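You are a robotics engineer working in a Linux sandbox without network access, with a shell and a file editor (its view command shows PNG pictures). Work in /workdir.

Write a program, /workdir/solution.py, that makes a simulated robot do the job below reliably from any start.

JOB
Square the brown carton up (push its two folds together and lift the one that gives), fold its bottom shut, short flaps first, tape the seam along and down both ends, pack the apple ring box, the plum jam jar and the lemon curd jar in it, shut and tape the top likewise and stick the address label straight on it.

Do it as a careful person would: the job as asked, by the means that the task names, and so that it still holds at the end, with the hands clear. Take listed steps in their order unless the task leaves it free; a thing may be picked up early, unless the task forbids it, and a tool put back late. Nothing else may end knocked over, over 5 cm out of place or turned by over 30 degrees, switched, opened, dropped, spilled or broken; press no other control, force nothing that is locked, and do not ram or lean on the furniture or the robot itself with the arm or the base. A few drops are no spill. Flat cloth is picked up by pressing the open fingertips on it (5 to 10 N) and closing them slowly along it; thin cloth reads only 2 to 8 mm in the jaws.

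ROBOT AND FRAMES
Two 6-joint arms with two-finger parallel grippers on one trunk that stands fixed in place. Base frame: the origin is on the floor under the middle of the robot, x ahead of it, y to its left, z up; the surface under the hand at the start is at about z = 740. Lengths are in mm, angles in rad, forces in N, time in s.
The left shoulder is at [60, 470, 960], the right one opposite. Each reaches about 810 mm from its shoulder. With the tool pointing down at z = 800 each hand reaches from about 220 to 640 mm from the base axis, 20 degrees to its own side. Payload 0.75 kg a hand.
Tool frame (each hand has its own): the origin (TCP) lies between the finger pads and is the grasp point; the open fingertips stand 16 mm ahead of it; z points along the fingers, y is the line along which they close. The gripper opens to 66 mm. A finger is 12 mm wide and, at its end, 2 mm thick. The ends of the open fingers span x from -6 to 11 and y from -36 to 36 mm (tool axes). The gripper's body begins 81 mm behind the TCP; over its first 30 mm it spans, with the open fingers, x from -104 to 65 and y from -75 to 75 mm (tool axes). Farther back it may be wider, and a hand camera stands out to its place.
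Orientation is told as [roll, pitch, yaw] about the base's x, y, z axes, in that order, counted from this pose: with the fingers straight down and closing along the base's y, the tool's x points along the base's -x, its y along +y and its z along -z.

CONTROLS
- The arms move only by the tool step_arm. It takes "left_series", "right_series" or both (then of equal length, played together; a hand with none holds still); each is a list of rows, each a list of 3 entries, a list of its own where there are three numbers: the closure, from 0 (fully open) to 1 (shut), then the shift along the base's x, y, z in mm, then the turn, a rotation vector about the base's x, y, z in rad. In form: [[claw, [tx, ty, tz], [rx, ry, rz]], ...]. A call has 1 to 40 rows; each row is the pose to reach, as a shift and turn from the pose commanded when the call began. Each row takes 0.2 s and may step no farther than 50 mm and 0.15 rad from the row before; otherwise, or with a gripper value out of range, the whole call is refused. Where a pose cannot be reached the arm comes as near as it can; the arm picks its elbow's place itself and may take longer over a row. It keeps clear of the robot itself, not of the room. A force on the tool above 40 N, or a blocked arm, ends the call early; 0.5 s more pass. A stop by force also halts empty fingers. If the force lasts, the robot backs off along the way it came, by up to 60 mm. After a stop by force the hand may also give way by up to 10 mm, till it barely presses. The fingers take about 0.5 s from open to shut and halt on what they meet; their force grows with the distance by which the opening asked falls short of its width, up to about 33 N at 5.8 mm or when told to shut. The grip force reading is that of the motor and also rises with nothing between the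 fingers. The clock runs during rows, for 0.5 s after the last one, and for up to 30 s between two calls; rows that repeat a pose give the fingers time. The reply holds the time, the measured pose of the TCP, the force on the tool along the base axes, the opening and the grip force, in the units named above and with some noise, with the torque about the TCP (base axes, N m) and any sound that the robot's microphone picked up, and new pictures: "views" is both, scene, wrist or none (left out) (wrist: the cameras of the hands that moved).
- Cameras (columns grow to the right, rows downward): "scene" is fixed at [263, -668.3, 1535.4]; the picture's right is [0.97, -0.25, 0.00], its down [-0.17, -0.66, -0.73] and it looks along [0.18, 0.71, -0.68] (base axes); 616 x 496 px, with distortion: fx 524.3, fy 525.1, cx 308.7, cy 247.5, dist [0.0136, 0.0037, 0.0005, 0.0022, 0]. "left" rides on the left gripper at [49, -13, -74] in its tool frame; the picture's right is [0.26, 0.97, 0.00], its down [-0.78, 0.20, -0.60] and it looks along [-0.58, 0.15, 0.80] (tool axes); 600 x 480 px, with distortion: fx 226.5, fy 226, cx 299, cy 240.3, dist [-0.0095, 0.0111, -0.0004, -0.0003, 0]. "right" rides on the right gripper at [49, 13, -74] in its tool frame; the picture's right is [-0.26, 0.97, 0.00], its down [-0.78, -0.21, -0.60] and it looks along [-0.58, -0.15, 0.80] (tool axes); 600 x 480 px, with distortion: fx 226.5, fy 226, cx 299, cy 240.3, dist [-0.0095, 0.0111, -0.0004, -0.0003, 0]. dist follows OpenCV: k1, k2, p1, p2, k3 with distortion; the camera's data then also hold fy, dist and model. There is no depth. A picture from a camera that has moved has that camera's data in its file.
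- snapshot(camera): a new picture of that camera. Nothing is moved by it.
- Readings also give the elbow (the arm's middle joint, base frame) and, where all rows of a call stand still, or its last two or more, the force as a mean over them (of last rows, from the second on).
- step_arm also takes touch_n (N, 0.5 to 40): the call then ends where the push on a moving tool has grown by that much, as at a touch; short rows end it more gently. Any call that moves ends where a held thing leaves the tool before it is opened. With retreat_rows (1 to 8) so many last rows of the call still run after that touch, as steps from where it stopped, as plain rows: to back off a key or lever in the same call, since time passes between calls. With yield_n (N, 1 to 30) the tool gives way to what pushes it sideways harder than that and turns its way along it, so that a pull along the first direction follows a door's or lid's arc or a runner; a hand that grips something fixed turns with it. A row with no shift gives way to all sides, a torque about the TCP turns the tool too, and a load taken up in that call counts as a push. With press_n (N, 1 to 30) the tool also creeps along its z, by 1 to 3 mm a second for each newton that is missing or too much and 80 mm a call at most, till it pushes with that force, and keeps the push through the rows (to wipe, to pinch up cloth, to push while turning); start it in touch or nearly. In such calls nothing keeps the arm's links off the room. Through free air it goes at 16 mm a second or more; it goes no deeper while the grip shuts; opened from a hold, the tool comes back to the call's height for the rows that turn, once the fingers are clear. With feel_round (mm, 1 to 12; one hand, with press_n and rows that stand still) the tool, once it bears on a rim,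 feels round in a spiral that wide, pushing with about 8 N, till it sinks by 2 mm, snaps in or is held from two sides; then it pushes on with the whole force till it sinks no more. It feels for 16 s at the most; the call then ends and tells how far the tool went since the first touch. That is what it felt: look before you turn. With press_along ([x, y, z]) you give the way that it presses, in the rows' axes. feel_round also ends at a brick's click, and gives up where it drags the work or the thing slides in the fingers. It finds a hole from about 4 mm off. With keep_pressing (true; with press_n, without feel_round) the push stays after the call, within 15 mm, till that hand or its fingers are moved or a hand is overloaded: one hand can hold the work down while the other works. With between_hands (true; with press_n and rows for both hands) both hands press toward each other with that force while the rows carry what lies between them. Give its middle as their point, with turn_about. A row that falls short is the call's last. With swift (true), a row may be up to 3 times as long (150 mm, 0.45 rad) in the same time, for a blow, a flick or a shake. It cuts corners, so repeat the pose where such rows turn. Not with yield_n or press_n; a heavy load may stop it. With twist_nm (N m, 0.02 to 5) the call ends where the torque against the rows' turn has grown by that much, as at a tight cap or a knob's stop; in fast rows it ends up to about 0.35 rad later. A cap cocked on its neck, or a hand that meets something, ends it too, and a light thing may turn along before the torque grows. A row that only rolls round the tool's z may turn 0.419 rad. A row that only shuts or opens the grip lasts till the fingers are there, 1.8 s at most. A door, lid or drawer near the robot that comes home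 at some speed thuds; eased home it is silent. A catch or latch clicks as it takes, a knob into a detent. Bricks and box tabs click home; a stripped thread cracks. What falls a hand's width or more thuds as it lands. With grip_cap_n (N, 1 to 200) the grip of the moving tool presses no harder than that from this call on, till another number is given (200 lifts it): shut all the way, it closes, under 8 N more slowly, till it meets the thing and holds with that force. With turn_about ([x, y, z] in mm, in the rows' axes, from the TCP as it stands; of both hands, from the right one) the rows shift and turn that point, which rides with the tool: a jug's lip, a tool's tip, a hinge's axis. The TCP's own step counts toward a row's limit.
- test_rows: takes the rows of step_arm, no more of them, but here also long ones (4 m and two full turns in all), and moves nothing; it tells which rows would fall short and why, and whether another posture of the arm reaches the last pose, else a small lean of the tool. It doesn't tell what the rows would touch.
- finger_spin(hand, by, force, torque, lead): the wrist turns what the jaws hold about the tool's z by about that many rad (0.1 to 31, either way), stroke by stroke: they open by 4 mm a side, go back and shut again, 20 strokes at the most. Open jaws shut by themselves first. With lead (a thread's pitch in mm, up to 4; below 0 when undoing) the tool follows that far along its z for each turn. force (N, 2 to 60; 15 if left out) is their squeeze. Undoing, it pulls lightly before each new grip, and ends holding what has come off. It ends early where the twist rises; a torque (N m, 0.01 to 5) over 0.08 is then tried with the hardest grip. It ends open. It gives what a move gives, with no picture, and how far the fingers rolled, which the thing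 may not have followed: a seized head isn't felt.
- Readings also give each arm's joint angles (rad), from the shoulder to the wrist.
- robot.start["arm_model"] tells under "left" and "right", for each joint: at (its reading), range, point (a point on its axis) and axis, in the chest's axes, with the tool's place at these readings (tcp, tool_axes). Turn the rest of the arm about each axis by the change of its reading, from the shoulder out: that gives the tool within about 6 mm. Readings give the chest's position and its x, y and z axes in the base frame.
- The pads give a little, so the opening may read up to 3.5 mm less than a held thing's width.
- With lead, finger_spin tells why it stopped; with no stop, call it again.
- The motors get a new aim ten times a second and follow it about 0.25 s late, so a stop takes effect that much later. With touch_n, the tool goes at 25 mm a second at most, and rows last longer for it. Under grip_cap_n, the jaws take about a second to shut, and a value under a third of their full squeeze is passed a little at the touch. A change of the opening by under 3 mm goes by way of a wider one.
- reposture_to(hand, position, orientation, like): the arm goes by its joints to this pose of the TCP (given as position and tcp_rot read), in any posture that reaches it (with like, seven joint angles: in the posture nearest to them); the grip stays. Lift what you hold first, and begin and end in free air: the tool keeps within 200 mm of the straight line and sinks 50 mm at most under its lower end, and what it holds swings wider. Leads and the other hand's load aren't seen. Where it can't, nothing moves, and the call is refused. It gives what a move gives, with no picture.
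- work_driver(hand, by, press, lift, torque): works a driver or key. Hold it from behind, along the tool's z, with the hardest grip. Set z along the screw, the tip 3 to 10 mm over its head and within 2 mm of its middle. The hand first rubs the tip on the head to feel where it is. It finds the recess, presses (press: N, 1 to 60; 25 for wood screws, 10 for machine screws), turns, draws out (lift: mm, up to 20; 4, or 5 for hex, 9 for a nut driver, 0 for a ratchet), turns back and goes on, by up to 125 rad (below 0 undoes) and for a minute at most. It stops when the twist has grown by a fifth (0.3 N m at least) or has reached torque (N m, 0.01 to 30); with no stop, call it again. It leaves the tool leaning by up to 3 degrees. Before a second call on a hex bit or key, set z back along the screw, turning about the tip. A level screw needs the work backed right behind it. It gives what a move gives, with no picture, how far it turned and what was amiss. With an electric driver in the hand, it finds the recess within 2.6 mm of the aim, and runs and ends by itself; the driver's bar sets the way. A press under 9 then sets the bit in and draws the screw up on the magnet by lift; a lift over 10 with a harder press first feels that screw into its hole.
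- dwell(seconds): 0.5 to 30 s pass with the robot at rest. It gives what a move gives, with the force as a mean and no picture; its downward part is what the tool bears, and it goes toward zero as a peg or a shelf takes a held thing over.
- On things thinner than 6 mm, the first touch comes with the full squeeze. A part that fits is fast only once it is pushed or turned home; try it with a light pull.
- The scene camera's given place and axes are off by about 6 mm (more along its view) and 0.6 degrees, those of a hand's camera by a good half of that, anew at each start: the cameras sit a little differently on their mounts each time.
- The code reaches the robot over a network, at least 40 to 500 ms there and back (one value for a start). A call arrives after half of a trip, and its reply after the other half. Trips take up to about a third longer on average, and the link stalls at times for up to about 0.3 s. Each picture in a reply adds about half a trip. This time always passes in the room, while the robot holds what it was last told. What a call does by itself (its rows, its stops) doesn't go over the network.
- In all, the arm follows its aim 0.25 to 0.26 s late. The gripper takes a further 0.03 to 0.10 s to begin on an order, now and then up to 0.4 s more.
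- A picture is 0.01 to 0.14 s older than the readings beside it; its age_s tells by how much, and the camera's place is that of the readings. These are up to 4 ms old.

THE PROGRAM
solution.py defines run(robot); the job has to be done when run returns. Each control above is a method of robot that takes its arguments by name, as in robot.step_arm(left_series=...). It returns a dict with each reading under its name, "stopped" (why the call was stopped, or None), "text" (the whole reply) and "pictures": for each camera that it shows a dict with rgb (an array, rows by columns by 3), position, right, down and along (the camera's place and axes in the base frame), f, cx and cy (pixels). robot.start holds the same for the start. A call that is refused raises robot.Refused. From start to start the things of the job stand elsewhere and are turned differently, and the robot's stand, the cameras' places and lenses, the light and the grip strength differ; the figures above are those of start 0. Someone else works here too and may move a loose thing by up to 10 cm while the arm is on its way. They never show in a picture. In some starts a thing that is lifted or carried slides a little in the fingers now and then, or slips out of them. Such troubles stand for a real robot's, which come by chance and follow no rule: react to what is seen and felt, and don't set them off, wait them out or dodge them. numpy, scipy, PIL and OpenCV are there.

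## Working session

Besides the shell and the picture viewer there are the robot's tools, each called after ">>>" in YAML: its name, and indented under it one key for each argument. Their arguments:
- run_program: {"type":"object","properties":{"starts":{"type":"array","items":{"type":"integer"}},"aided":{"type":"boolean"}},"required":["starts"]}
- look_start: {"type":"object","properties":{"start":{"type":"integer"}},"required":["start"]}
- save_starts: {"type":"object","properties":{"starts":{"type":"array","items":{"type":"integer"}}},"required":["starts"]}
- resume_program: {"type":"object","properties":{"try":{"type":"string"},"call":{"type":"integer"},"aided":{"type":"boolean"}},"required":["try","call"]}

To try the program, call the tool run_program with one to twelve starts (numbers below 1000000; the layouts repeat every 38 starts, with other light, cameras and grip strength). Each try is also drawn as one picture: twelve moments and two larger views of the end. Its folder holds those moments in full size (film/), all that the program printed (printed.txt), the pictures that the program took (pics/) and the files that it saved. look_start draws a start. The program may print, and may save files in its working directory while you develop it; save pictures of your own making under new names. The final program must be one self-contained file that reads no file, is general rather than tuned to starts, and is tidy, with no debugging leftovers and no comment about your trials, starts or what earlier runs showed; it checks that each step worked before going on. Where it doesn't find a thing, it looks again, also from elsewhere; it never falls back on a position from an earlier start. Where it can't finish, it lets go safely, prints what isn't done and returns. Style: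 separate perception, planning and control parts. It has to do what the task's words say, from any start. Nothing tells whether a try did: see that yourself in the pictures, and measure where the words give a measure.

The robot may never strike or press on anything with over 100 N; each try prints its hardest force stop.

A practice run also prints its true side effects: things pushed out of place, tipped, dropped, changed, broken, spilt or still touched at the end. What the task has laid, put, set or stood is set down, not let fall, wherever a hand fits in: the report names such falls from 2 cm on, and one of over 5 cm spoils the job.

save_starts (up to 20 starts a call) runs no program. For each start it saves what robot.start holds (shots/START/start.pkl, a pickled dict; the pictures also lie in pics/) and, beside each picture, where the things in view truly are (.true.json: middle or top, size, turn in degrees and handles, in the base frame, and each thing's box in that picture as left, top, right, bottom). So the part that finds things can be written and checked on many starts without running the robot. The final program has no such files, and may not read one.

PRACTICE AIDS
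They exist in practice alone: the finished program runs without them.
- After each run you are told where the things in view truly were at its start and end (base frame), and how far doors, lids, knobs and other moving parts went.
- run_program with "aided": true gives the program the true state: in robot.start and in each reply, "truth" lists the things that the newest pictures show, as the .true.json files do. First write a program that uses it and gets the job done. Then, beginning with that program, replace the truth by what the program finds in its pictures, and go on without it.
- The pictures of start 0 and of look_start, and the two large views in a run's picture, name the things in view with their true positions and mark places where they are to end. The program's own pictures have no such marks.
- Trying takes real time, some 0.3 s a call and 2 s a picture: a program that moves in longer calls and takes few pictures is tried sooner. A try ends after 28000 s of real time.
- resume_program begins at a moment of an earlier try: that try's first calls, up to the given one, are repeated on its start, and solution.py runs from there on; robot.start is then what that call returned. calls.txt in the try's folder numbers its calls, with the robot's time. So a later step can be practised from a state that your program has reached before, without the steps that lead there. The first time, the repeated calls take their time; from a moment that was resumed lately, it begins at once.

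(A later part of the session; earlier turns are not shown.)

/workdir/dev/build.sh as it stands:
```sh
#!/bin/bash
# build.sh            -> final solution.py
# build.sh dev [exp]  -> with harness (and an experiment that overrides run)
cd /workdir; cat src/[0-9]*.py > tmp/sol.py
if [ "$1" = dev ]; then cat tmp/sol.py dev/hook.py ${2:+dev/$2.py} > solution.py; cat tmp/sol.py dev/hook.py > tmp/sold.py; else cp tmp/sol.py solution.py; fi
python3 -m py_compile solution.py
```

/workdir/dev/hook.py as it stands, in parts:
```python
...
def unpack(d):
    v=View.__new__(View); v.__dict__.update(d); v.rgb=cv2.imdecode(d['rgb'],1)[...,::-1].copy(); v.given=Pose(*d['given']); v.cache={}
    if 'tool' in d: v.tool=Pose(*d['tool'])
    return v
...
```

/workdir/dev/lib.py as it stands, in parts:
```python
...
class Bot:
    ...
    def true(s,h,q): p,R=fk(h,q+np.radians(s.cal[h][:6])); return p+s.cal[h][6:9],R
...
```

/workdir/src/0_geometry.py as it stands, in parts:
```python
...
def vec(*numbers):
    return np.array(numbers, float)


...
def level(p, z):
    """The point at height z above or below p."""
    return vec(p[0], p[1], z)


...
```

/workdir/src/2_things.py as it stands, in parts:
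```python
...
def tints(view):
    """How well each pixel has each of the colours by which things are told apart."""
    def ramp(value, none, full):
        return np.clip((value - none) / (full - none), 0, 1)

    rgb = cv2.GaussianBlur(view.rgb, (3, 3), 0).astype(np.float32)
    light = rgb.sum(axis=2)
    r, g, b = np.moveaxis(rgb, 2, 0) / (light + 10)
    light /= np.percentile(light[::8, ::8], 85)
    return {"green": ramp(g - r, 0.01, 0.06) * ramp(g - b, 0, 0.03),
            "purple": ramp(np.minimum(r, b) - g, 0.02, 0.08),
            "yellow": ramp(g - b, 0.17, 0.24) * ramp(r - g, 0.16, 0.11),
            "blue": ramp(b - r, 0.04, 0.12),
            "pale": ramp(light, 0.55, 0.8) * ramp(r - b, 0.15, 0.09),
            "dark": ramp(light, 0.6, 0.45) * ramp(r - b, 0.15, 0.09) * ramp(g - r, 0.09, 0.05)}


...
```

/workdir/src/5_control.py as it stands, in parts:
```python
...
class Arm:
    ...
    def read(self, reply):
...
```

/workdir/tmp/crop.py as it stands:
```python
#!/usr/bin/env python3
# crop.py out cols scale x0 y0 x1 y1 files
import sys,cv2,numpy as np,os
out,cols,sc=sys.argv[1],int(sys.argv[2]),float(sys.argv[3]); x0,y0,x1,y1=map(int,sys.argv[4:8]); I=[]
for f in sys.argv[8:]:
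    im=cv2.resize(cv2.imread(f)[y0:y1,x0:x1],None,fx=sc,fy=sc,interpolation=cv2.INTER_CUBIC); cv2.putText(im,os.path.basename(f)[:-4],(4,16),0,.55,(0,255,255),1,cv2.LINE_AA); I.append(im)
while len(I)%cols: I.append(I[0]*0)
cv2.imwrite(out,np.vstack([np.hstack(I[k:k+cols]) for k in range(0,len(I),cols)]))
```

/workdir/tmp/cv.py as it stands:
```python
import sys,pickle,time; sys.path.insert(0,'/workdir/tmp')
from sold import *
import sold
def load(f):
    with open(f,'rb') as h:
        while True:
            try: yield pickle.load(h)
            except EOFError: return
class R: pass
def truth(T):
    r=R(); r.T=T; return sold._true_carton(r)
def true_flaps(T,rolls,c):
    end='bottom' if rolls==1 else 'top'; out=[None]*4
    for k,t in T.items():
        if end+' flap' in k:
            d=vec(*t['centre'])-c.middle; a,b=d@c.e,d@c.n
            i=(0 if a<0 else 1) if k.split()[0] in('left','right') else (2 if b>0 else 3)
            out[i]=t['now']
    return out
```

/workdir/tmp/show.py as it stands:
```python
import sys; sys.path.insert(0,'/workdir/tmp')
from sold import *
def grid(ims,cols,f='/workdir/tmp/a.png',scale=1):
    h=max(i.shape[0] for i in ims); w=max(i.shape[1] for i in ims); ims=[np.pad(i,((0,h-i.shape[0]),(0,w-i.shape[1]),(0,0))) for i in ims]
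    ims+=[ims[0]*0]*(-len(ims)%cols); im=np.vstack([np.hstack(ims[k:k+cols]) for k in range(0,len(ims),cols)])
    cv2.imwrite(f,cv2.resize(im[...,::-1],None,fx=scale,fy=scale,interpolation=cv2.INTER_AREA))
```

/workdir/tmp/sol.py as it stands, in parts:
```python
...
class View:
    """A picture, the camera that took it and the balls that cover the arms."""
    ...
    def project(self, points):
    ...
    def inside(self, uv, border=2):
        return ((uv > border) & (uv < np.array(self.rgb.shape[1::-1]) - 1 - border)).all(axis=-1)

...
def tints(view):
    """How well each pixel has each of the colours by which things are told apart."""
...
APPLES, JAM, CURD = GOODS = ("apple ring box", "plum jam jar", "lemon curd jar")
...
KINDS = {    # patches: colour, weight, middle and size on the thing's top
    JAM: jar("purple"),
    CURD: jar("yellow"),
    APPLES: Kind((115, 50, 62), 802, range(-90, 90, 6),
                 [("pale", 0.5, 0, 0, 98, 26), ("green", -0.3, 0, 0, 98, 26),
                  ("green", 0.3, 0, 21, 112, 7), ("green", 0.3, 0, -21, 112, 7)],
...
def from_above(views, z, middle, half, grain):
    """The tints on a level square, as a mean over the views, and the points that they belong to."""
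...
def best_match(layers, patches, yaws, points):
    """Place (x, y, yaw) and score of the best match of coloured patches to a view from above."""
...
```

```bash
cd /workdir; cat src/1_view.py; cat dev/hook.py
```

```text
# =============================================================================
# Perception: pictures and calibration
# =============================================================================

def sample(image, uv):
    return map_coordinates(image, [uv[..., 1], uv[..., 0]], order=1, mode="nearest")


class View:
    """A picture, the camera that took it and the balls that cover the arms."""

    def __init__(self, name, picture, blockers, arm=None):
        self.name, self.rgb, self.blockers = name, np.asarray(picture["rgb"]), blockers
        self.K = np.array([[picture["f"], 0, picture["cx"]],
                           [0, picture.get("fy", picture["f"]), picture["cy"]], [0, 0, 1]])
        self.distortion = np.array(picture.get("dist", np.zeros(5)), float)
        u, _, vt = np.linalg.svd(np.column_stack([picture[k] for k in ("right", "down", "along")]))
        self.p, self.R = self.given = Pose(np.array(picture["position"], float), u @ vt)
        if arm:
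            p, R = arm.read_pose
            self.q, self.given = arm.q, Pose((self.p - p) @ R, R.T @ self.R)

    def corrected(self, errors):
        """Place the camera, given the errors of its mount and, before them, of its arm."""
        p, R = self.given.p + errors[-6:-3], spin(errors[-3:]) @ self.given.R
        if self.name in HANDS:
            self.tool = Chain(self.name, errors[:6], errors[6:9]).pose(self.q)
            p, R = self.tool.p + self.tool.R @ p, self.tool.R @ R
        self.p, self.R = p, R
        return self

    def project(self, points):
        local = (points - self.p) @ self.R
        depth = np.maximum(local[..., 2], 1e-3)
        x, y = local[..., 0] / depth, local[..., 1] / depth
        r2 = np.minimum(x * x + y * y, 4)
        k1, k2, p1, p2, k3 = self.distortion
        gain = 1 + r2 * (k1 + r2 * (k2 + r2 * k3))
        u = x * gain + 2 * p1 * x * y + p2 * (r2 + 2 * x * x)
        v = y * gain + 2 * p2 * x * y + p1 * (r2 + 2 * y * y)
        return np.stack([self.K[0, 0] * u + self.K[0, 2], self.K[1, 1] * v + self.K[1, 2]], axis=-1)

    def rays(self, uv):
        """Directions of pixels in the camera's own axes."""
        xy = cv2.undistortPoints(np.array(uv, float).reshape(-1, 1, 2), self.K, self.distortion)[:, 0]
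        return np.column_stack([xy, np.ones(len(xy))])

    def on_plane(self, rays, z):
        d = rays @ self.R.T
        return self.p + d * ((z - self.p[2]) / np.minimum(d[:, 2], -1e-3))[:, None]

    def inside(self, uv, border=2):
        return ((uv > border) & (uv < np.array(self.rgb.shape[1::-1]) - 1 - border)).all(axis=-1)

    def greenness(self):
        rgb = self.rgb.astype(np.float32)
        return (rgb[..., 1] - rgb[..., 0]) / (rgb.sum(axis=2) + 10)

    def sees(self, points, panels=()):
        """Which points are in the picture and hidden neither by an arm nor by a panel."""
        sight = points - self.p
        far = np.linalg.norm(sight, axis=-1)
        sight = sight / far[..., None]
        seen = self.inside(self.project(points)) & (far * (sight @ self.R[:, 2]) > 20)
        for *middle, radius in self.blockers:
            to_ball = middle - self.p
            if norm(to_ball) > radius:
                along = sight @ to_ball
                seen &= (along < 0) | (along > far) | (to_ball @ to_ball - along ** 2 > radius ** 2)
        for corner, side, other in panels:
            normal = np.cross(side, other)
            along = (corner - self.p) @ normal / (sight @ normal + 1e-9)
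            at = (self.p - corner + sight * along[..., None]) @ np.linalg.pinv([side, other])
            seen &= (along < 0) | (along > far - 7) | (np.abs(at - 0.5) > 0.49).any(axis=-1)
        return seen

    def profiles(self, points, tangents, offsets):
        """Pixels of points on edges, the edges' normals and the colours along these."""
        uv = self.project(points)
        along = self.project(points + tangents) - uv
        along /= np.linalg.norm(along, axis=1, keepdims=True) + 1e-9
        across = along[:, ::-1] * (1, -1)
        outward = self.project(points + np.cross(tangents, Z)) - uv
        across[(outward * across).sum(axis=1) < 0] *= -1
        grid = uv[:, None] + offsets[:, None] * across[:, None]
        image = self.rgb.astype(np.float32)
        colours = sum(cv2.remap(image, np.float32(grid + k * along[:, None]), None, cv2.INTER_LINEAR)
                      for k in (-1.5, 0, 1.5)) / 3
        seen = self.inside(grid).all(axis=1) & ((points - self.p) @ self.R[:, 2] > 25)
        return uv, across, colours, seen


def dotted(a, b, spacing=8):
    """Points along a line, each with the line's direction."""
    a, b = np.asarray(a, float), np.asarray(b, float)
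    count = max(2, int(norm(b - a) / spacing + 0.01))
    points = a + (np.arange(count)[:, None] + 0.5) / count * (b - a)
    return np.hstack([points, np.tile(unit(b - a), (count, 1))])


def placed(lines, p, R):
    return np.hstack([p + lines[:, :3] @ R.T, lines[:, 3:] @ R.T])


def peaks(scores, offsets):
    """Place and height of each row's highest score; no height where that is at an end."""
    best = scores.argmax(axis=1)
    i, row = np.clip(best, 1, scores.shape[1] - 2), np.arange(len(scores))
    before, at, after = scores[row, i - 1], scores[row, i], scores[row, i + 1]
    shift = np.clip(0.5 * (before - after) / np.minimum(before - 2 * at + after, -1e-6), -0.6, 0.6)
    return offsets[i] + shift * (offsets[1] - offsets[0]), np.where(best == i, at, 0)


MAT_HALF = vec(170, 210)
MAT_CORNERS = [vec(170 * a, 210 * b, MAT - 1) for a, b in ((-1, -1), (1, -1), (1, 1), (-1, 1))]
MAT_BORDER = np.vstack([dotted(MAT_CORNERS[i - 1], MAT_CORNERS[i]) for i in range(4)])
MAT_LINES = np.vstack([MAT_BORDER]
                      + [dotted((-153, y, MAT), (153, y, MAT)) for y in range(-175, 176, 50)]
                      + [dotted((x, -193, MAT), (x, 193, MAT)) for x in range(-150, 151, 50)])
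FINGER_LINES = np.vstack([dotted((a[0], a[1] * side, 16), (b[0], b[1] * side, 16), 1.2) for side in (1, -1)
                          for a, b in (((1, 33), (7.5, 33)), ((8.5, 35.5), (6.8, 42)))])
ARM_DOUBT = np.r_[np.radians([1, 0.6, 0.6, 2.5, 2.5, 2.5]), [3] * 3, [2.5] * 3, np.radians([0.35] * 3)]
SCENE_DOUBT = np.r_[[6] * 3, np.radians([0.6] * 3)]


def green_outline(view):
    """Rays to where green ends on a lighter ground, and the base axis that each edge faces."""
    green = cv2.GaussianBlur(view.greenness(), (0, 0), 1.5)
    mask = cv2.morphologyEx(np.uint8(green > 0.05), cv2.MORPH_OPEN, np.ones((4, 4)))
    uv = np.argwhere(mask > cv2.erode(mask, np.ones((3, 3))))[::3, ::-1].astype(float)
    uv = np.vstack([uv, [[0.0, 0.0]]])
    out = -np.stack([sample(g, uv) for g in np.gradient(green)[::-1]], axis=1)
    out *= 3 / (np.linalg.norm(out, axis=1, keepdims=True) + 1e-9)
    light = view.rgb.mean(axis=2)
    rays = view.rays(uv)
    points = view.on_plane(rays, MAT)
    along = (view.on_plane(view.rays(uv + out[:, ::-1] * (1, -1)), MAT) - points)[:, :2]
    facing = along[:, ::-1] * (1, -1) / (np.linalg.norm(along, axis=1, keepdims=True) + 1e-9)
    facing *= np.sign(((view.on_plane(view.rays(uv + out), MAT) - points)[:, :2] * facing)
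                      .sum(axis=1, keepdims=True))
    good = (view.inside(uv, 5) & (sample(green, uv - out) > 0.09) & (sample(green, uv + out) < -0.02)
            & (sample(light, uv + out) > sample(light, uv - out)) & (np.abs(facing).max(axis=1) > 0.95))
    return rays[good], np.round(facing[good])


def rough_mat(views):
    """Middle of the green mat, which lies square to the table."""
    green, votes, faces = [], [], []
    for view in views:
        uv = np.argwhere(view.greenness()[::4, ::4] > 0.1)[:, ::-1] * 4
        rays, facing = green_outline(view)
        if len(uv) and len(rays):
            green.append(view.on_plane(view.rays(uv), MAT)[:, :2])
            votes.append(view.on_plane(rays, MAT)[:, :2] - facing * MAT_HALF)
            faces.append(facing)
    if sum(map(len, votes)) < 40:
        return None
    green, votes, faces = np.vstack(green), np.vstack(votes), np.vstack(faces)
    trials, middle = np.arange(-600, 800, 4.0)[:, None], np.zeros(3)
    for axis in (0, 1):
        covered = (np.abs(green[:, axis] - trials) < MAT_HALF[axis] + 10).mean(axis=1)
        agreed = np.exp(-((votes[faces[:, axis] != 0, axis] - trials) / 12) ** 2).sum(axis=1)
        middle[axis] = trials[np.argmax(covered + 0.3 * agreed / (agreed.max() + 1)), 0]
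    return middle


def mat_marks(view, middle, reach):
    """Where the mat's border and grid show: model points, their pixels and their normals."""
    offsets = np.arange(-reach - 3, reach + 3.1, 0.5)
    uv, across, colours, seen = view.profiles(MAT_LINES[:, :3] + middle, MAT_LINES[:, 3:], offsets)
    green = (colours[..., 1] - colours[..., 0]) / (colours.sum(axis=2) + 10)
    light = np.log(colours.mean(axis=2) + 5)
    red = colours[..., 0] / (colours[..., 0].mean(axis=1, keepdims=True) + 5)
    border = (red[:, 8:-4] - red[:, 4:-8]) / 0.25 * ((green[:, :-12] > 0.07) & (green[:, 12:] < 0))
    line = ((light[:, 6:-6] - np.maximum(light[:, 2:-10], light[:, 10:-2])) / 0.05
            * ((green[:, :-12] > 0.07) & (green[:, 12:] > 0.07)))
    is_border = np.arange(len(uv))[:, None] < len(MAT_BORDER)
    shift, height = peaks(np.where(is_border, border, line), offsets[6:-6])
    good = seen & (height > 1)
    return MAT_LINES[good, :3], (uv + shift[:, None] * across)[good], across[good]


def finger_marks(view):
    """Where the ends of the open fingers show: tool points, their pixels and their normals."""
    if view.name not in HANDS:
        return np.zeros((0, 3)), np.zeros((0, 2)), np.zeros((0, 2))
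    lines = placed(FINGER_LINES, *view.tool)
    offsets = np.arange(-11, 11.1, 0.5)
    uv, across, colours, seen = view.profiles(lines[:, :3], lines[:, 3:], offsets)
    light = colours.mean(axis=2)
    step = np.abs(light[:, 4:] - light[:, :-4]) * (light.min(axis=1, keepdims=True) < 70)
    shift, height = peaks(step, offsets[2:-2])
    good = seen & (height > 25)
    return FINGER_LINES[good, :3], (uv + shift[:, None] * across)[good], across[good]


def softened(miss):
    """Misses, in units of their noise, with less weight for the wide ones."""
    return 0.3 * miss / np.sqrt(np.sqrt(1 + miss ** 2) * (1 + np.abs(miss) / 4))


def calibrate(views, middle):
    """Fit the errors of arms and cameras, and the mat's place, to pictures of the mat.

    Returns the errors by camera, the mat's middle and each picture's count of fitting marks.
    """
    parts = {"scene": slice(2, 8), LEFT: slice(8, 23), RIGHT: slice(23, 38)}
    doubt = np.r_[40, 40, SCENE_DOUBT, ARM_DOUBT, ARM_DOUBT]

    def place(x):
        for view in views:
            view.corrected((x * doubt)[parts[view.name]])
        return middle + np.r_[x[:2] * doubt[:2], 0]

    def improve(x, misses, noise):
        def cost(x):
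            centre = place(x)
            miss = np.concatenate([misses(i, view, centre) for i, view in enumerate(views)]) / noise
            return np.r_[softened(miss), x]
        return least_squares(cost, x, max_nfev=8).x

    def off_outline(i, view, centre):
        rays, facing = outlines[i]
        return ((view.on_plane(rays, MAT) - centre)[:, :2] * facing - np.abs(facing) * MAT_HALF).sum(axis=1)

    def off_marks(i, view, centre):
        points, uv, across = marks[i]
        return ((view.project(points + centre) - uv) * across).sum(axis=1)

    def off_marks_and_fingers(i, view, centre):
        points, uv, across = fingers[i]
        off = (view.project(view.tool.p + points @ view.tool.R.T) - uv) * across if len(uv) else uv
        return np.r_[off_marks(i, view, centre), 0.4 * off.sum(axis=1)]

    x = np.zeros(len(doubt))
    centre = place(x)
    found = [green_outline(view) for view in views]
    for gate in (90, 25, 8):
        outlines = found
        near = [np.abs(off_outline(i, view, centre)) < gate for i, view in enumerate(views)]
        outlines = [(rays[k], facing[k]) for (rays, facing), k in zip(found, near)]
        x = improve(x, off_outline, gate / 6)
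        centre = place(x)
    for reach in (4, 2):
        marks = [mat_marks(view, centre, reach) for view in views]
        fingers = [finger_marks(view) for view in views]
        x = improve(x, off_marks_and_fingers, reach / 8)
        centre = place(x)
    counts = [int((np.abs(off_marks(i, view, centre)) < 0.5).sum()) for i, view in enumerate(views)]
    return {name: (x * doubt)[part] for name, part in parts.items()}, centre, counts


# ---------------------------------------------------------------- dev harness
import pickle,time,os,glob,copyreg
np.set_printoptions(precision=1,suppress=True,linewidth=200)
_LOG=[None]
def log(*a):
    if _LOG[0] is None: _LOG[0]=open('log.txt','w')
    print(*a,file=_LOG[0],flush=True)
class Spy:
    def __init__(s,r):
        s.rips=0; s.r=r; s.start=r.start; s.Refused=r.Refused; s.n=0; s.T={}; s.seen=set(); s.o=r.start; s.see(r.start)
    def see(s,o):
        if o.get('truth'): s.seen=set()
        for t in o.get('truth') or []: k=t['name'].replace('brown carton ',''); s.T[k]=t; s.seen.add(k)
        x=[l for l in o.get('text','').split('\n') if l and not l.startswith(('left_','right_','left joints','right joints','time','chest','pictures','truth','taken','stopped: None'))]
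        if x==['heard: rip']: s.rips=getattr(s,'rips',0)+1; x=[]
        if x and s.n: log('   txt #%d'%s.n,' | '.join(x)[:200])
        s.o={**s.o,**o}
    def __getattr__(s,k):
        if k.startswith('__'): raise AttributeError(k)
        f=getattr(s.r,k)
        def call(**a):
            try: o=f(**a)
            except s.Refused as e: log('   REFUSED',k,str(e)[:100]); raise
            s.n+=1; s.see(o); return o
        return call
def _pack(v):
    d=dict(v.__dict__); d['rgb']=cv2.imencode('.jpg',v.rgb[...,::-1],[1,98,cv2.IMWRITE_JPEG_SAMPLING_FACTOR,cv2.IMWRITE_JPEG_SAMPLING_FACTOR_444])[1]
    return {k:(tuple(x) if isinstance(x,Pose) else x) for k,x in d.items() if k!='cache'}
def unpack(d):
    v=View.__new__(View); v.__dict__.update(d); v.rgb=cv2.imdecode(d['rgb'],1)[...,::-1].copy(); v.given=Pose(*d['given']); v.cache={}
    if 'tool' in d: v.tool=Pose(*d['tool'])
    return v
import io,traceback,sys
TRACE=(); STOP=99; SKIP=(); VERBOSE=True; PATCH=[]
class _P(pickle.Pickler):
    def persistent_id(s,o):
        if isinstance(o,Spy): return 'robot'
        if isinstance(o,type) and globals().get(o.__name__) is o: return 'c'+o.__name__
def _dumps(o): f=io.BytesIO(); _P(f).dump(o); return f.getvalue()
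def _loads(b,r):
    class U(pickle.Unpickler):
        def persistent_load(s,k): return r if k=='robot' else globals()[k[1:]]
    return U(io.BytesIO(b)).load()
def _i(v): return '['+' '.join('%.0f'%x for x in v)+']'
def _flaps(T): return ' '.join('%s=%.0f'%(k[0]+k.split()[1][0],t['now']) for k,t in sorted(T.items(),key=lambda kt:kt[0].split()[::-1]) if 'now' in t and (abs(t['now'])>1.5 and 'flap' in k or k=='left wall'))
def _true_carton(r):
    T=r.T
    if 'brown carton' not in T or 'back wall' not in T: return None
    a,b=vec(*T['brown carton']['centre']),vec(*T['back wall']['centre']); m=(a+b)/2
    ax=vec(*T.get('front top flap',T['back wall'])['axis']); ax=ax if abs(ax[2])<.7 else vec(*T['left wall']['axis'])
    return vec(*m,wrapped(azimuth(ax),180),T['brown carton']['tilt'])
def _true_place(r,name):
    T=r.T
    if name==FLAT_CARTON:
        c=T.get('brown carton'); return c and vec(*(vec(*c['centre'])+heading(c['yaw'])*80)[:2],c['yaw'],c['centre'][2],c['tilt'])
    t=T.get('blue tape gun' if name==GUN else name); return t and vec(*t['centre'][:2],t['yaw']+90*(name==LABEL),t['centre'][2],t['tilt'])
def _conv(c): return Carton(*c[:5],*[{'open':OPEN,'shut':SHUT,None:(None,None,None,None)}.get(x,x) for x in c[5:]])
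def _old(job):
    job.body.__dict__.setdefault('sounds',[])
    if job.scene and job.scene.carton: job.scene.carton=_conv(job.scene.carton)
def run(robot):
    r=Spy(robot); job=Job(r); first=0; states={}; kept=[]; t0=time.time()
    def key(o): return (o['time'],*o['left_position'],*o['right_position'])
    if robot.start['time']>0:
        best=(25,)
        for f in sorted(glob.glob('/workdir/runs/*/state.pkl'))[::-1][:60]:
            for k,x in pickle.load(open(f,'rb')).items():
                e=np.abs(vec(*k[1:])-key(robot.start)[1:]).max()+abs(k[0]-robot.start['time'])/(1+.01*k[0])
                if e<best[0]: best=(e,f,x)
        first,r.n,T,job=_loads(best[2],r); r.T={**T,**r.T}; job.body.take(robot.start); _old(job); log('restored',best[:2],first)
    depth=[0]
    def hands(): return ' '.join('%s%s m%s F%s g%.0f'%(a.hand[0],_i(a.tip),_i(a.miss()),_i(a.force),a.gap) for a in job.body.arms.values())
    def wrap(name):
        f=getattr(Job,name)
        def g(s,*a,**k):
            log('%s> %s #%d t=%.0f'%(' '*depth[0],name,r.n,r.o['time']),*[x if isinstance(x,(str,int,float)) else x.hand if isinstance(x,Arm) else _i(x) if isinstance(x,np.ndarray) else '' for x in a]); depth[0]+=1
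            try: out=f(s,*a,**k)
            finally: depth[0]-=1
            tc=_true_carton(r); log('%s< %s'%(' '*depth[0],name),out if out is not None else '',tc is not None and _i(tc),_flaps(r.T)); return out
        setattr(Job,name,g)
    for n,f in list(vars(Job).items()):
        if callable(f) and n not in('__init__','steps','travel','space','spaces','pictures','rest','tour','clamp','trim_together','set_flaps','hold_gun','label_way','look_again','look_at_carton','look_at_gun','search','carry','leave_walls','reach_for_walls','roller_at','roll_to') and not n.startswith('_'): wrap(n)
    def keep(tag,views,*more):
        kept.append((tag,r.n,[_pack(v) for v in views],{k:dict(t,seen=k in r.seen) for k,t in r.T.items()},*more))
        with open('views.pkl','ab') as f: pickle.dump(kept.pop(),f)
    G=globals(); _find,_fc,_fh,_go,_cal=find,find_carton,find_in_hand,Body.go,calibrate
    def find_(views,name,*a,**k):
        x=_find(views,name,*a,**k); t=_true_place(r,name)
        log('     find #%d'%r.n,name,x is not None and _i(x),'err',x is not None and t is not None and np.r_[x[:2]-t[:2],wrapped(x[2]-t[2],180)*(len(KINDS[name].yaws)>1)],'true',t is not None and _i(t))
        if len(views)<5 or name==GUN: keep('find',views,name,a,k)
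        return x
    def fc(views,c,span):
        x,f=_fc(views,c,span); t=_true_carton(r)
        log('     carton #%d'%r.n,span,_i(x[:4]),'moved',_i(np.subtract(x[:3],c[:3])),'err',t is not None and np.subtract(x[:3],t[[0,1,3]]),'share %.2f n %d'%f[1:],c[4:],_flaps(r.T))
        keep('carton',views,tuple(c),span); return x,f
    def fh(view,lines,exp):
        x=_fh(view,lines,exp); log('     in hand #%d'%r.n,x and (x.p-exp.p,np.degrees(spin_of(x.R@exp.R.T)))); keep('hand',[view],tuple(exp)); return x
    def go(s,poses,*a,**k):
        try: _go(s,poses,*a,**k)
        finally:
            fr=[f for f in traceback.extract_stack()[:-1] if f.name not in('go','shift','grip','g','clamp')][-1]
            if VERBOSE and 'roll_along' not in [f.name for f in traceback.extract_stack()]: log('       #%d %s:%d'%(r.n,fr.name[:10],fr.lineno),hands())
            if any(t in f.name for t in TRACE for f in traceback.extract_stack()):
                r.snapshot(camera='scene'); x=''
                if job.in_hand is not None:
                    v=s.snapshot(RIGHT); ih=_fh(v,GUN_LINES,job.in_hand); c=job.scene.carton; T=r.T['blue tape gun']; rel=lambda p:_i([(p-c.rim)@c.e,(p-c.rim)@c.n,p[2]-c.rim[2]-2])
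                    s_=turn(c.n,11.2)@unit(vec(*T['centre'])-T['handles'][0]); tr=vec(*T['centre'])+139*s_-50.5*np.cross(-c.n,s_)
                    g=ih and compose(job.right.pose,ih); x='roller true %s seen %s slant %.0f/%.0f'%(rel(tr),g and rel(g.p+g.R@ROLLER),-np.degrees(np.arcsin(s_@c.e)),-np.degrees(np.arcsin(g.R[:,0]@c.e)) if g else 99)
                tc=_true_carton(r); log('            T',tc is not None and _i(tc),_flaps(r.T),x)
    def cal(views,m):
        o=_cal(views,m); log('     cal',o[1],o[2]); return o
    G.update(find=find_,find_carton=fc,find_in_hand=fh,calibrate=cal); Body.go=go
    for p in PATCH: p(job,r)
    steps=job.steps()
    for i,(what,step) in list(enumerate(steps))[first:]:
        reply=job.body.reply; job.body.reply=None; states[key(r.o)]=_dumps((i,r.n,r.T,job)); job.body.reply=reply; pickle.dump(states,open('state.pkl','wb'))
        if i>STOP: return print('stop at',i,'#%d'%r.n)
        log('== %d %s #%d t=%.0f real=%.0f'%(i,what,r.n,r.o['time'],time.time()-t0))
        if i in SKIP: continue
        try: step()
        except (Trouble,robot.Refused) as e:
            w='/'.join('%s:%d'%(f.name,f.lineno) for f in traceback.extract_tb(e.__traceback__) if f.name not in('g','run'))
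            log('FAIL',e,w); print('FAIL',i,'#%d'%r.n,str(e)[:100],w); job.pictures(job.left,job.right); return
        except Exception: log(traceback.format_exc()); print(traceback.format_exc()[-600:]); return
    log('== done #%d t=%.0f real=%.0f'%(r.n,r.o['time'],time.time()-t0)); print('done')
```

```bash
cd /workdir; cat > tmp/t2.py <<'E'
from cv import *
ims=[]
for tag,n,vs,T,*more in load('/workdir/data/062/views.pkl'):
    if tag=='find' and n in (496,514,452) and more[1][1]==25:
        vs=[unpack(v) for v in vs]; name=more[0]
        kind=KINDS[name]
        mid=more[1][0]
        layers,seen,points=from_above(vs,kind.top,mid,25+35,3)
        x,score=best_match(layers,kind.patches,kind.yaws,points)
        print(n,name,x,score,[v.name for v in vs])
        row=[]
        for v in vs:
            t=tints(v)['yellow' if name==CURD else 'purple']
            row+= [cv2.resize(v.rgb,(400,320)),cv2.resize(np.uint8(np.dstack([t]*3)*255),(400,320))]
            uv=v.project(level(mid,810)).astype(int); print(v.name,uv,v.rgb[uv[1],uv[0]])
        ims.append(np.hstack(row))
cv2.imwrite('/workdir/tmp/o.png',np.vstack(ims[:2])[...,::-1])
E
cd tmp; python3 t2.py
```

```text
452 plum jam jar [303.4  63.4   0. ] 1.0071085945381704 ['scene', 'right']
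scene [240 257] [154  86 145]
right [284 113] [176  76 162]
496 lemon curd jar [313.9  62.6   0. ] 0.40915820168663075 ['scene', 'right']
scene [241 257] [255 223  80]
right [288 115] [255 255 141]
514 lemon curd jar [310.9  62.6   0. ] 0.4450160841017675 ['scene', 'right']
scene [240 257] [255 221  79]
right [281 116] [255 254 136]
```

View /workdir/tmp/o.png

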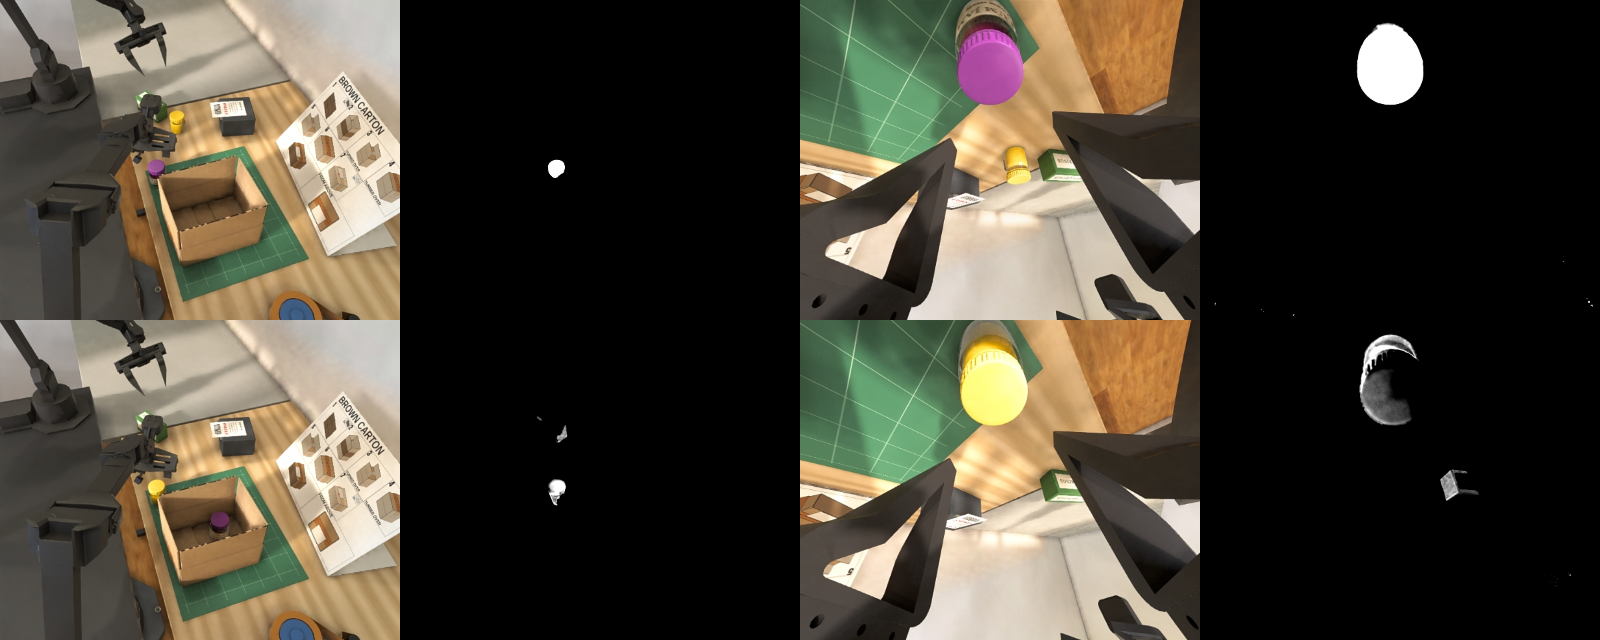

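```bash
cd /workdir; ls data data/* | head -80 | tr '\n' ' '; echo; ls shots | wc -l; ls shots/0 shots/0/pics; ls tmp | tr '\n' ' '; ls dev; du -sh data runs
```

```text
data/layouts.pkl  data: 062 c cal0 cal1 gun lab layouts.pkl r059 r060 r50  data/062: log.txt views.pkl  data/c: 0.pkl 0_cal.pkl 0_cal2.pkl 1.pkl 1_cal.pkl 1_cal2.pkl 20.pkl 20_cal.pkl 20_cal2.pkl 21.pkl 21_cal.pkl 21_cal2.pkl 23.pkl 23_cal.pkl 23_cal2.pkl 34.pkl 34_cal.pkl 34_cal2.pkl 6.pkl 6_cal.pkl 6_cal2.pkl 7.pkl 7_cal.pkl 7_cal2.pkl  data/cal0: 000_left.json 000_left.png 000_right.json 000_right.png 000_scene.json 000_scene.png 001_scene.json 001_scene.png 002_left.json 002_left.png 003_left.json 003_left.png 005_left.json 005_left.png 007_left.json 007_left.png 008_left.json 008_left.png 010_left.json 010_left.png 011_left.json 011_left.png 013_left.json 013_left.png 015_left.json 015_left.png 016_left.json 016_left.png 018_left.json 018_left.png 020_left.json 020_left.png 021_left.json 021_left.png 023_left.json 
38
shots/0:
pics
start.pkl

shots/0/pics:
000_left.json
000_left.png
000_left.true.json
000_right.json
000_right.png
000_right.true.json
000_scene.json
000_scene.png
000_scene.true.json
L a.png a.txt b.png b.txt c.png counter crop.py cv.py dbg.py free.py fs.sh g.py gh.py grid.py hist.pkl lay.py lay2.py log.txt m0.png m1.png m2.png m3.png mont.py o.png o_425,-80.txt o_430,-55.txt o_445,-90.txt r0.png s0.png s1.txt s2.txt scan_tape.py show.py sol.py sold.py st2.py state.pkl t1.py t2.py tab.py tc.py tf.py tg.py tr.py __pycache__
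base0.py
build.sh
cal.py
cal2.py
cal3.py
cal4.py
cal_start0.pkl
e1.py
e10.py
e11.py
e2.py
e3.py
e4.py
e5.py
e6.py
e7.py
e8.py
e9.py
fake.py
gun.py
gv.py
hook.py
je.py
job.py
kin.py
lib.py
mk.sh
plan.py
sim.py
sq_ok.py
sv.py
vis.py
x1.py
x2.py
x3.py
125M	data
976M	runs
```

```bash
cd /workdir; cat tmp/tf.py | head -50; cat > tmp/t3.py <<'E'
from cv import *
import glob,json
from PIL import Image
# lid colours versus all other colours
def yel(rgb):
    def ramp(value, none, full): return np.clip((value - none) / (full - none), 0, 1)
    rgb = cv2.GaussianBlur(rgb, (3, 3), 0).astype(np.float32)
    r,g,b=np.moveaxis(rgb,2,0)
    return ramp((g-b)/(r-b+1e-3).clip(1),0.66,0.76)*ramp((r-b)/(r+10),0.25,0.4)*ramp((r-g)/(r+10),-0.06,-0.01)
out=[]
for s in range(38):
    o=pickle.load(open(f'/workdir/shots/{s}/start.pkl','rb'))
    for cam in ('scene','left'):
        T=json.load(open(f'/workdir/shots/{s}/pics/000_{cam}.true.json'))
        T=T if isinstance(T,list) else T['things']
        v=View(cam,o['pictures'][cam],[])
        t=[t for t in T if t['name']==CURD]
        y=yel(v.rgb); y0=tints(v)['yellow']
        if t:
            uv=v.project(vec(*t[0]['centre'][:2],810)).astype(int)
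            if v.inside(uv): print(s,cam[0],v.rgb[uv[1],uv[0]],'%.1f %.1f'%(y0[uv[1],uv[0]],y[uv[1],uv[0]]),int(y0.sum()),int(y.sum()),end=' | ')
    if s%2: print()
E
cd tmp; python3 t3.py
```

```text
import sys; sys.path.insert(0,'/workdir/tmp')
from show import *
def draw(v,lines,panels=(),col=(255,0,255),k=2,pad=15):
    im=cv2.resize(v.rgb,None,fx=k,fy=k,interpolation=cv2.INTER_CUBIC); uv=v.project(lines[v.sees(lines[:,:3],panels),:3])*k+(k-1)/2
    if not len(uv): return im[:10,:10]
    for p in uv: cv2.circle(im,tuple(np.round(p).astype(int)),0,col,-1)
    a=np.maximum(uv.min(0)-pad*k,0).astype(int); b=(uv.max(0)+pad*k).astype(int); return im[a[1]:b[1],a[0]:b[0]]
if __name__=='__main__':
  ims=[]
  for s in (0,7,21,23,34,20,1,6):
    o,T,m=pickle.load(open(f'data/c/{s}.pkl','rb')); V=[(t,unpack(d)) for t,d in o if t!='start']
    if len(sys.argv)>1:
        E,c,n=calibrate([v for t,v in V],m); E0,c0=pickle.load(open(f'data/c/{s}_cal.pkl','rb')); pickle.dump((E,c),open(f'data/c/{s}_cal2.pkl','wb'))
        print(s,c[:2],c0[:2],*[E[h][9:12] for h in HANDS],*[np.degrees(E[h][:6]-E0[h][:6]) for h in HANDS],sum(n))
    E,c=pickle.load(open(f'data/c/{s}_cal2.pkl','rb'))
    for t,v in V: v.corrected(E[v.name])
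    W=[v for t,v in V]; out='%2d'%s
    for name,tn,mid,half in((FLAT_CARTON,'brown carton',c,110),(JAM,JAM,c+Y*340,220),(CURD,CURD,c+Y*340,220),(APPLES,APPLES,c+Y*340,220),(LABEL,LABEL,c+Y*340,220),(GUN,'blue tape gun',c-Y*340,150)):
        t0=time.time(); DEBUG.clear(); x=find(W,name,mid,half,c); t=T[tn]; p=np.array(t['centre'][:2]); yaw=t['yaw']
        if name==FLAT_CARTON: p=p+heading(yaw)[:2]*80
        if name==LABEL: yaw+=90
        out+=' | %s'%name[:5]+(' none' if x is None else ' %4.1f %4.1f'%tuple(x[:2]-p)+(' %4.1f'%wrapped(x[2]-yaw,180) if name not in(JAM,CURD) else ''))+(' (%.2f %.2f)'%(DEBUG[0][0],DEBUG[0][1].share) if DEBUG else '')
        if s==21 and x is not None:
            L=placed(KINDS[name].lines,level(x,0),turn(Z,x[2])); v=max(W,key=lambda v:v.sees(L[:,:3]).sum()/norm(v.p-L[0,:3])); ims.append(draw(v,L,k=3 if name in(FLAT_CARTON,GUN) else 5,pad=8))
    print(out,'%.1fs'%(time.time()-t0))
  grid(ims,3)
0 s [202 160  56] 1.0 0.6 674 1253 | 0 l [202 159  32] 1.0 0.9 1269 1542 | 1 s [195 153  99] 0.0 0.0 602 1239 | 1 l [211 158  31] 0.7 0.5 877 1146 | 
2 s [220 173  37] 1.0 0.8 1891 1495 | 2 l [234 179  39] 0.8 0.6 951 1355 | 3 s [189 145  31] 0.8 0.6 1662 1907 | 3 l [237 184  37] 0.9 0.7 2300 1917 | 
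4 s [194 156  30] 1.0 1.0 761 815 | 4 l [217 179  35] 1.0 1.0 1375 1616 | 5 s [74 49  0] 0.3 0.1 451 917 | 5 l [147 112  26] 0.9 0.5 4971 2886 | 
6 s [191 148  29] 0.9 0.7 484 816 | 7 s [34 29 23] 0.0 0.0 278 885 | 7 l [238 181  37] 0.8 0.6 2521 1564 | 
8 s [204 165  40] 1.0 1.0 4158 8697 | 9 s [254 207  61] 1.0 1.0 688 1289 | 9 l [238 215 113] 0.1 1.0 850 2335 | 
10 s [49 45 41] 0.0 0.0 4 489 | 10 l [209 164  29] 1.0 0.9 1399 1402 | 11 s [203 157  33] 0.9 0.7 2142 1186 | 11 l [212 165  51] 1.0 0.5 1565 1136 | 
12 s [166 147 100] 0.0 0.5 755 1086 | 12 l [246 191  39] 1.0 0.8 1108 1197 | 13 s [194 149  36] 0.9 0.5 1088 1666 | 13 l [198 153  34] 0.9 0.7 2293 1770 | 
14 s [214 171  39] 1.0 0.9 604 816 | 14 l [142 127  94] 0.0 0.1 1397 1978 | 15 s [179 137  27] 0.8 0.6 571 1322 | 15 l [187 140  25] 0.6 0.5 3098 2271 | 
16 s [204 164  41] 1.0 1.0 1459 2542 | 16 l [222 186  45] 1.0 1.0 1572 2784 | 17 s [230 178  36] 0.9 0.7 1091 1604 | 17 l [255 205  68] 1.0 0.6 2251 2082 | 
18 s [207 166  47] 1.0 0.8 3991 2159 | 18 l [210 170  37] 1.0 1.0 1415 1509 | 19 s [235 186  49] 1.0 0.8 691 1250 | 19 l [254 196  56] 1.0 0.5 1357 1104 | 
20 s [171 133  19] 1.0 0.9 1107 1819 | 20 l [198 154  36] 1.0 0.7 6148 3924 | 21 s [255 222  75] 1.0 1.0 3683 2599 | 21 l [225 191 110] 0.0 0.5 1035 1479 | 
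22 s [224 184  60] 1.0 0.9 489 1939 | 22 l [241 198  49] 1.0 1.0 2387 2680 | 23 s [251 197  48] 1.0 0.8 332 976 | 
24 s [213 166  40] 1.0 0.7 2623 861 | 24 l [228 186  70] 0.9 0.7 2844 3016 | 25 s [22 20 14] 0.0 0.0 426 1264 | 25 l [74 59 22] 0.6 0.6 1200 2179 | 
26 s [207 165  36] 1.0 0.9 1049 1468 | 26 l [228 186  60] 1.0 0.9 3009 2767 | 27 s [224 184  40] 1.0 1.0 2512 2021 | 27 l [221 181  73] 0.8 0.7 2663 2167 | 
28 s [198 157  36] 1.0 0.9 803 1380 | 28 l [222 176  48] 1.0 0.7 3404 2378 | 29 s [170 131  53] 0.6 0.2 889 2082 | 29 l [213 168  35] 1.0 0.9 1180 1484 | 
30 s [244 192  42] 1.0 0.8 485 1396 | 31 s [166 137  36] 1.0 1.0 769 1156 | 31 l [186 150  39] 1.0 1.0 2104 2333 | 
32 s [155 150 139] 0.0 0.0 318 672 | 32 l [255 233  80] 1.0 1.0 924 1302 | 33 s [233 181  37] 1.0 0.7 797 1205 | 33 l [255 238  77] 1.0 1.0 1508 2345 | 
34 s [240 215  84] 1.0 1.0 2556 2936 | 34 l [237 192  60] 1.0 0.9 1697 2047 | 35 s [198 156  32] 1.0 0.9 989 1489 | 35 l [205 159  31] 0.9 0.7 1165 1298 | 
36 s [176 138  27] 1.0 0.8 760 971 | 36 l [202 165  41] 1.0 1.0 634 1139 | 37 s [238 204  74] 1.0 1.0 840 1291 | 37 l [254 254 139] 0.0 1.0 412 3496 | 
```

```bash
cd /workdir; python3 - <<'E'
import re
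p='src/2_things.py'; s=open(p).read()
s=s.replace('''    light /= np.percentile(light[::8, ::8], 85)
    return''','''    light /= np.percentile(light[::8, ::8], 85)
    glaring_yellow = ramp(rgb[..., 1], 215, 235) * ramp(g - b, 0.07, 0.12) * ramp(g - b - 3 * (r - g), 0, 0.06)
    return''')
s=s.replace('''"yellow": ramp(g - b, 0.17, 0.24) * ramp(r - g, 0.16, 0.11),''','''"yellow": np.maximum(ramp(g - b, 0.17, 0.24) * ramp(r - g, 0.16, 0.11), glaring_yellow)
            * ramp(r - g, -0.03, -0.005),''')
open(p,'w').write(s)
E
dev/build.sh dev x3; cd tmp; python3 t2.py; cd ..; ls runs/062_start10/film; sed -n '455,462p' runs/062_start10/calls.txt | cut -c1-250; python3 tmp/crop.py tmp/o.png 3 2.5 180 200 440 440 runs/062_start10/pics/{256,330,410}_scene.png
```

```text
452 plum jam jar [303.4  63.4   0. ] 1.0071085945381704 ['scene', 'right']
scene [240 257] [154  86 145]
right [284 113] [176  76 162]
496 lemon curd jar [304.9  65.6   0. ] 1.0097409626707017 ['scene', 'right']
scene [241 257] [255 223  80]
right [288 115] [255 255 141]
514 lemon curd jar [304.9  65.6   0. ] 1.0080362147294546 ['scene', 'right']
scene [240 257] [255 221  79]
right [281 116] [255 254 136]
00_406s.png
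01_553s.png
02_708s.png
03_855s.png
04_1000s.png
05_1086s.png
06_1131s.png
07_1181s.png
08_1213s.png
09_1247s.png
10_1280s.png
11_1299s.png
455 871.6 s step_arm
456 873.6 s step_arm
457 875.4 s step_arm
458 881.4 s step_arm
459 881.7 s snapshot
460 882.2 s snapshot
461 882.6 s snapshot
462 885.5 s step_arm
```

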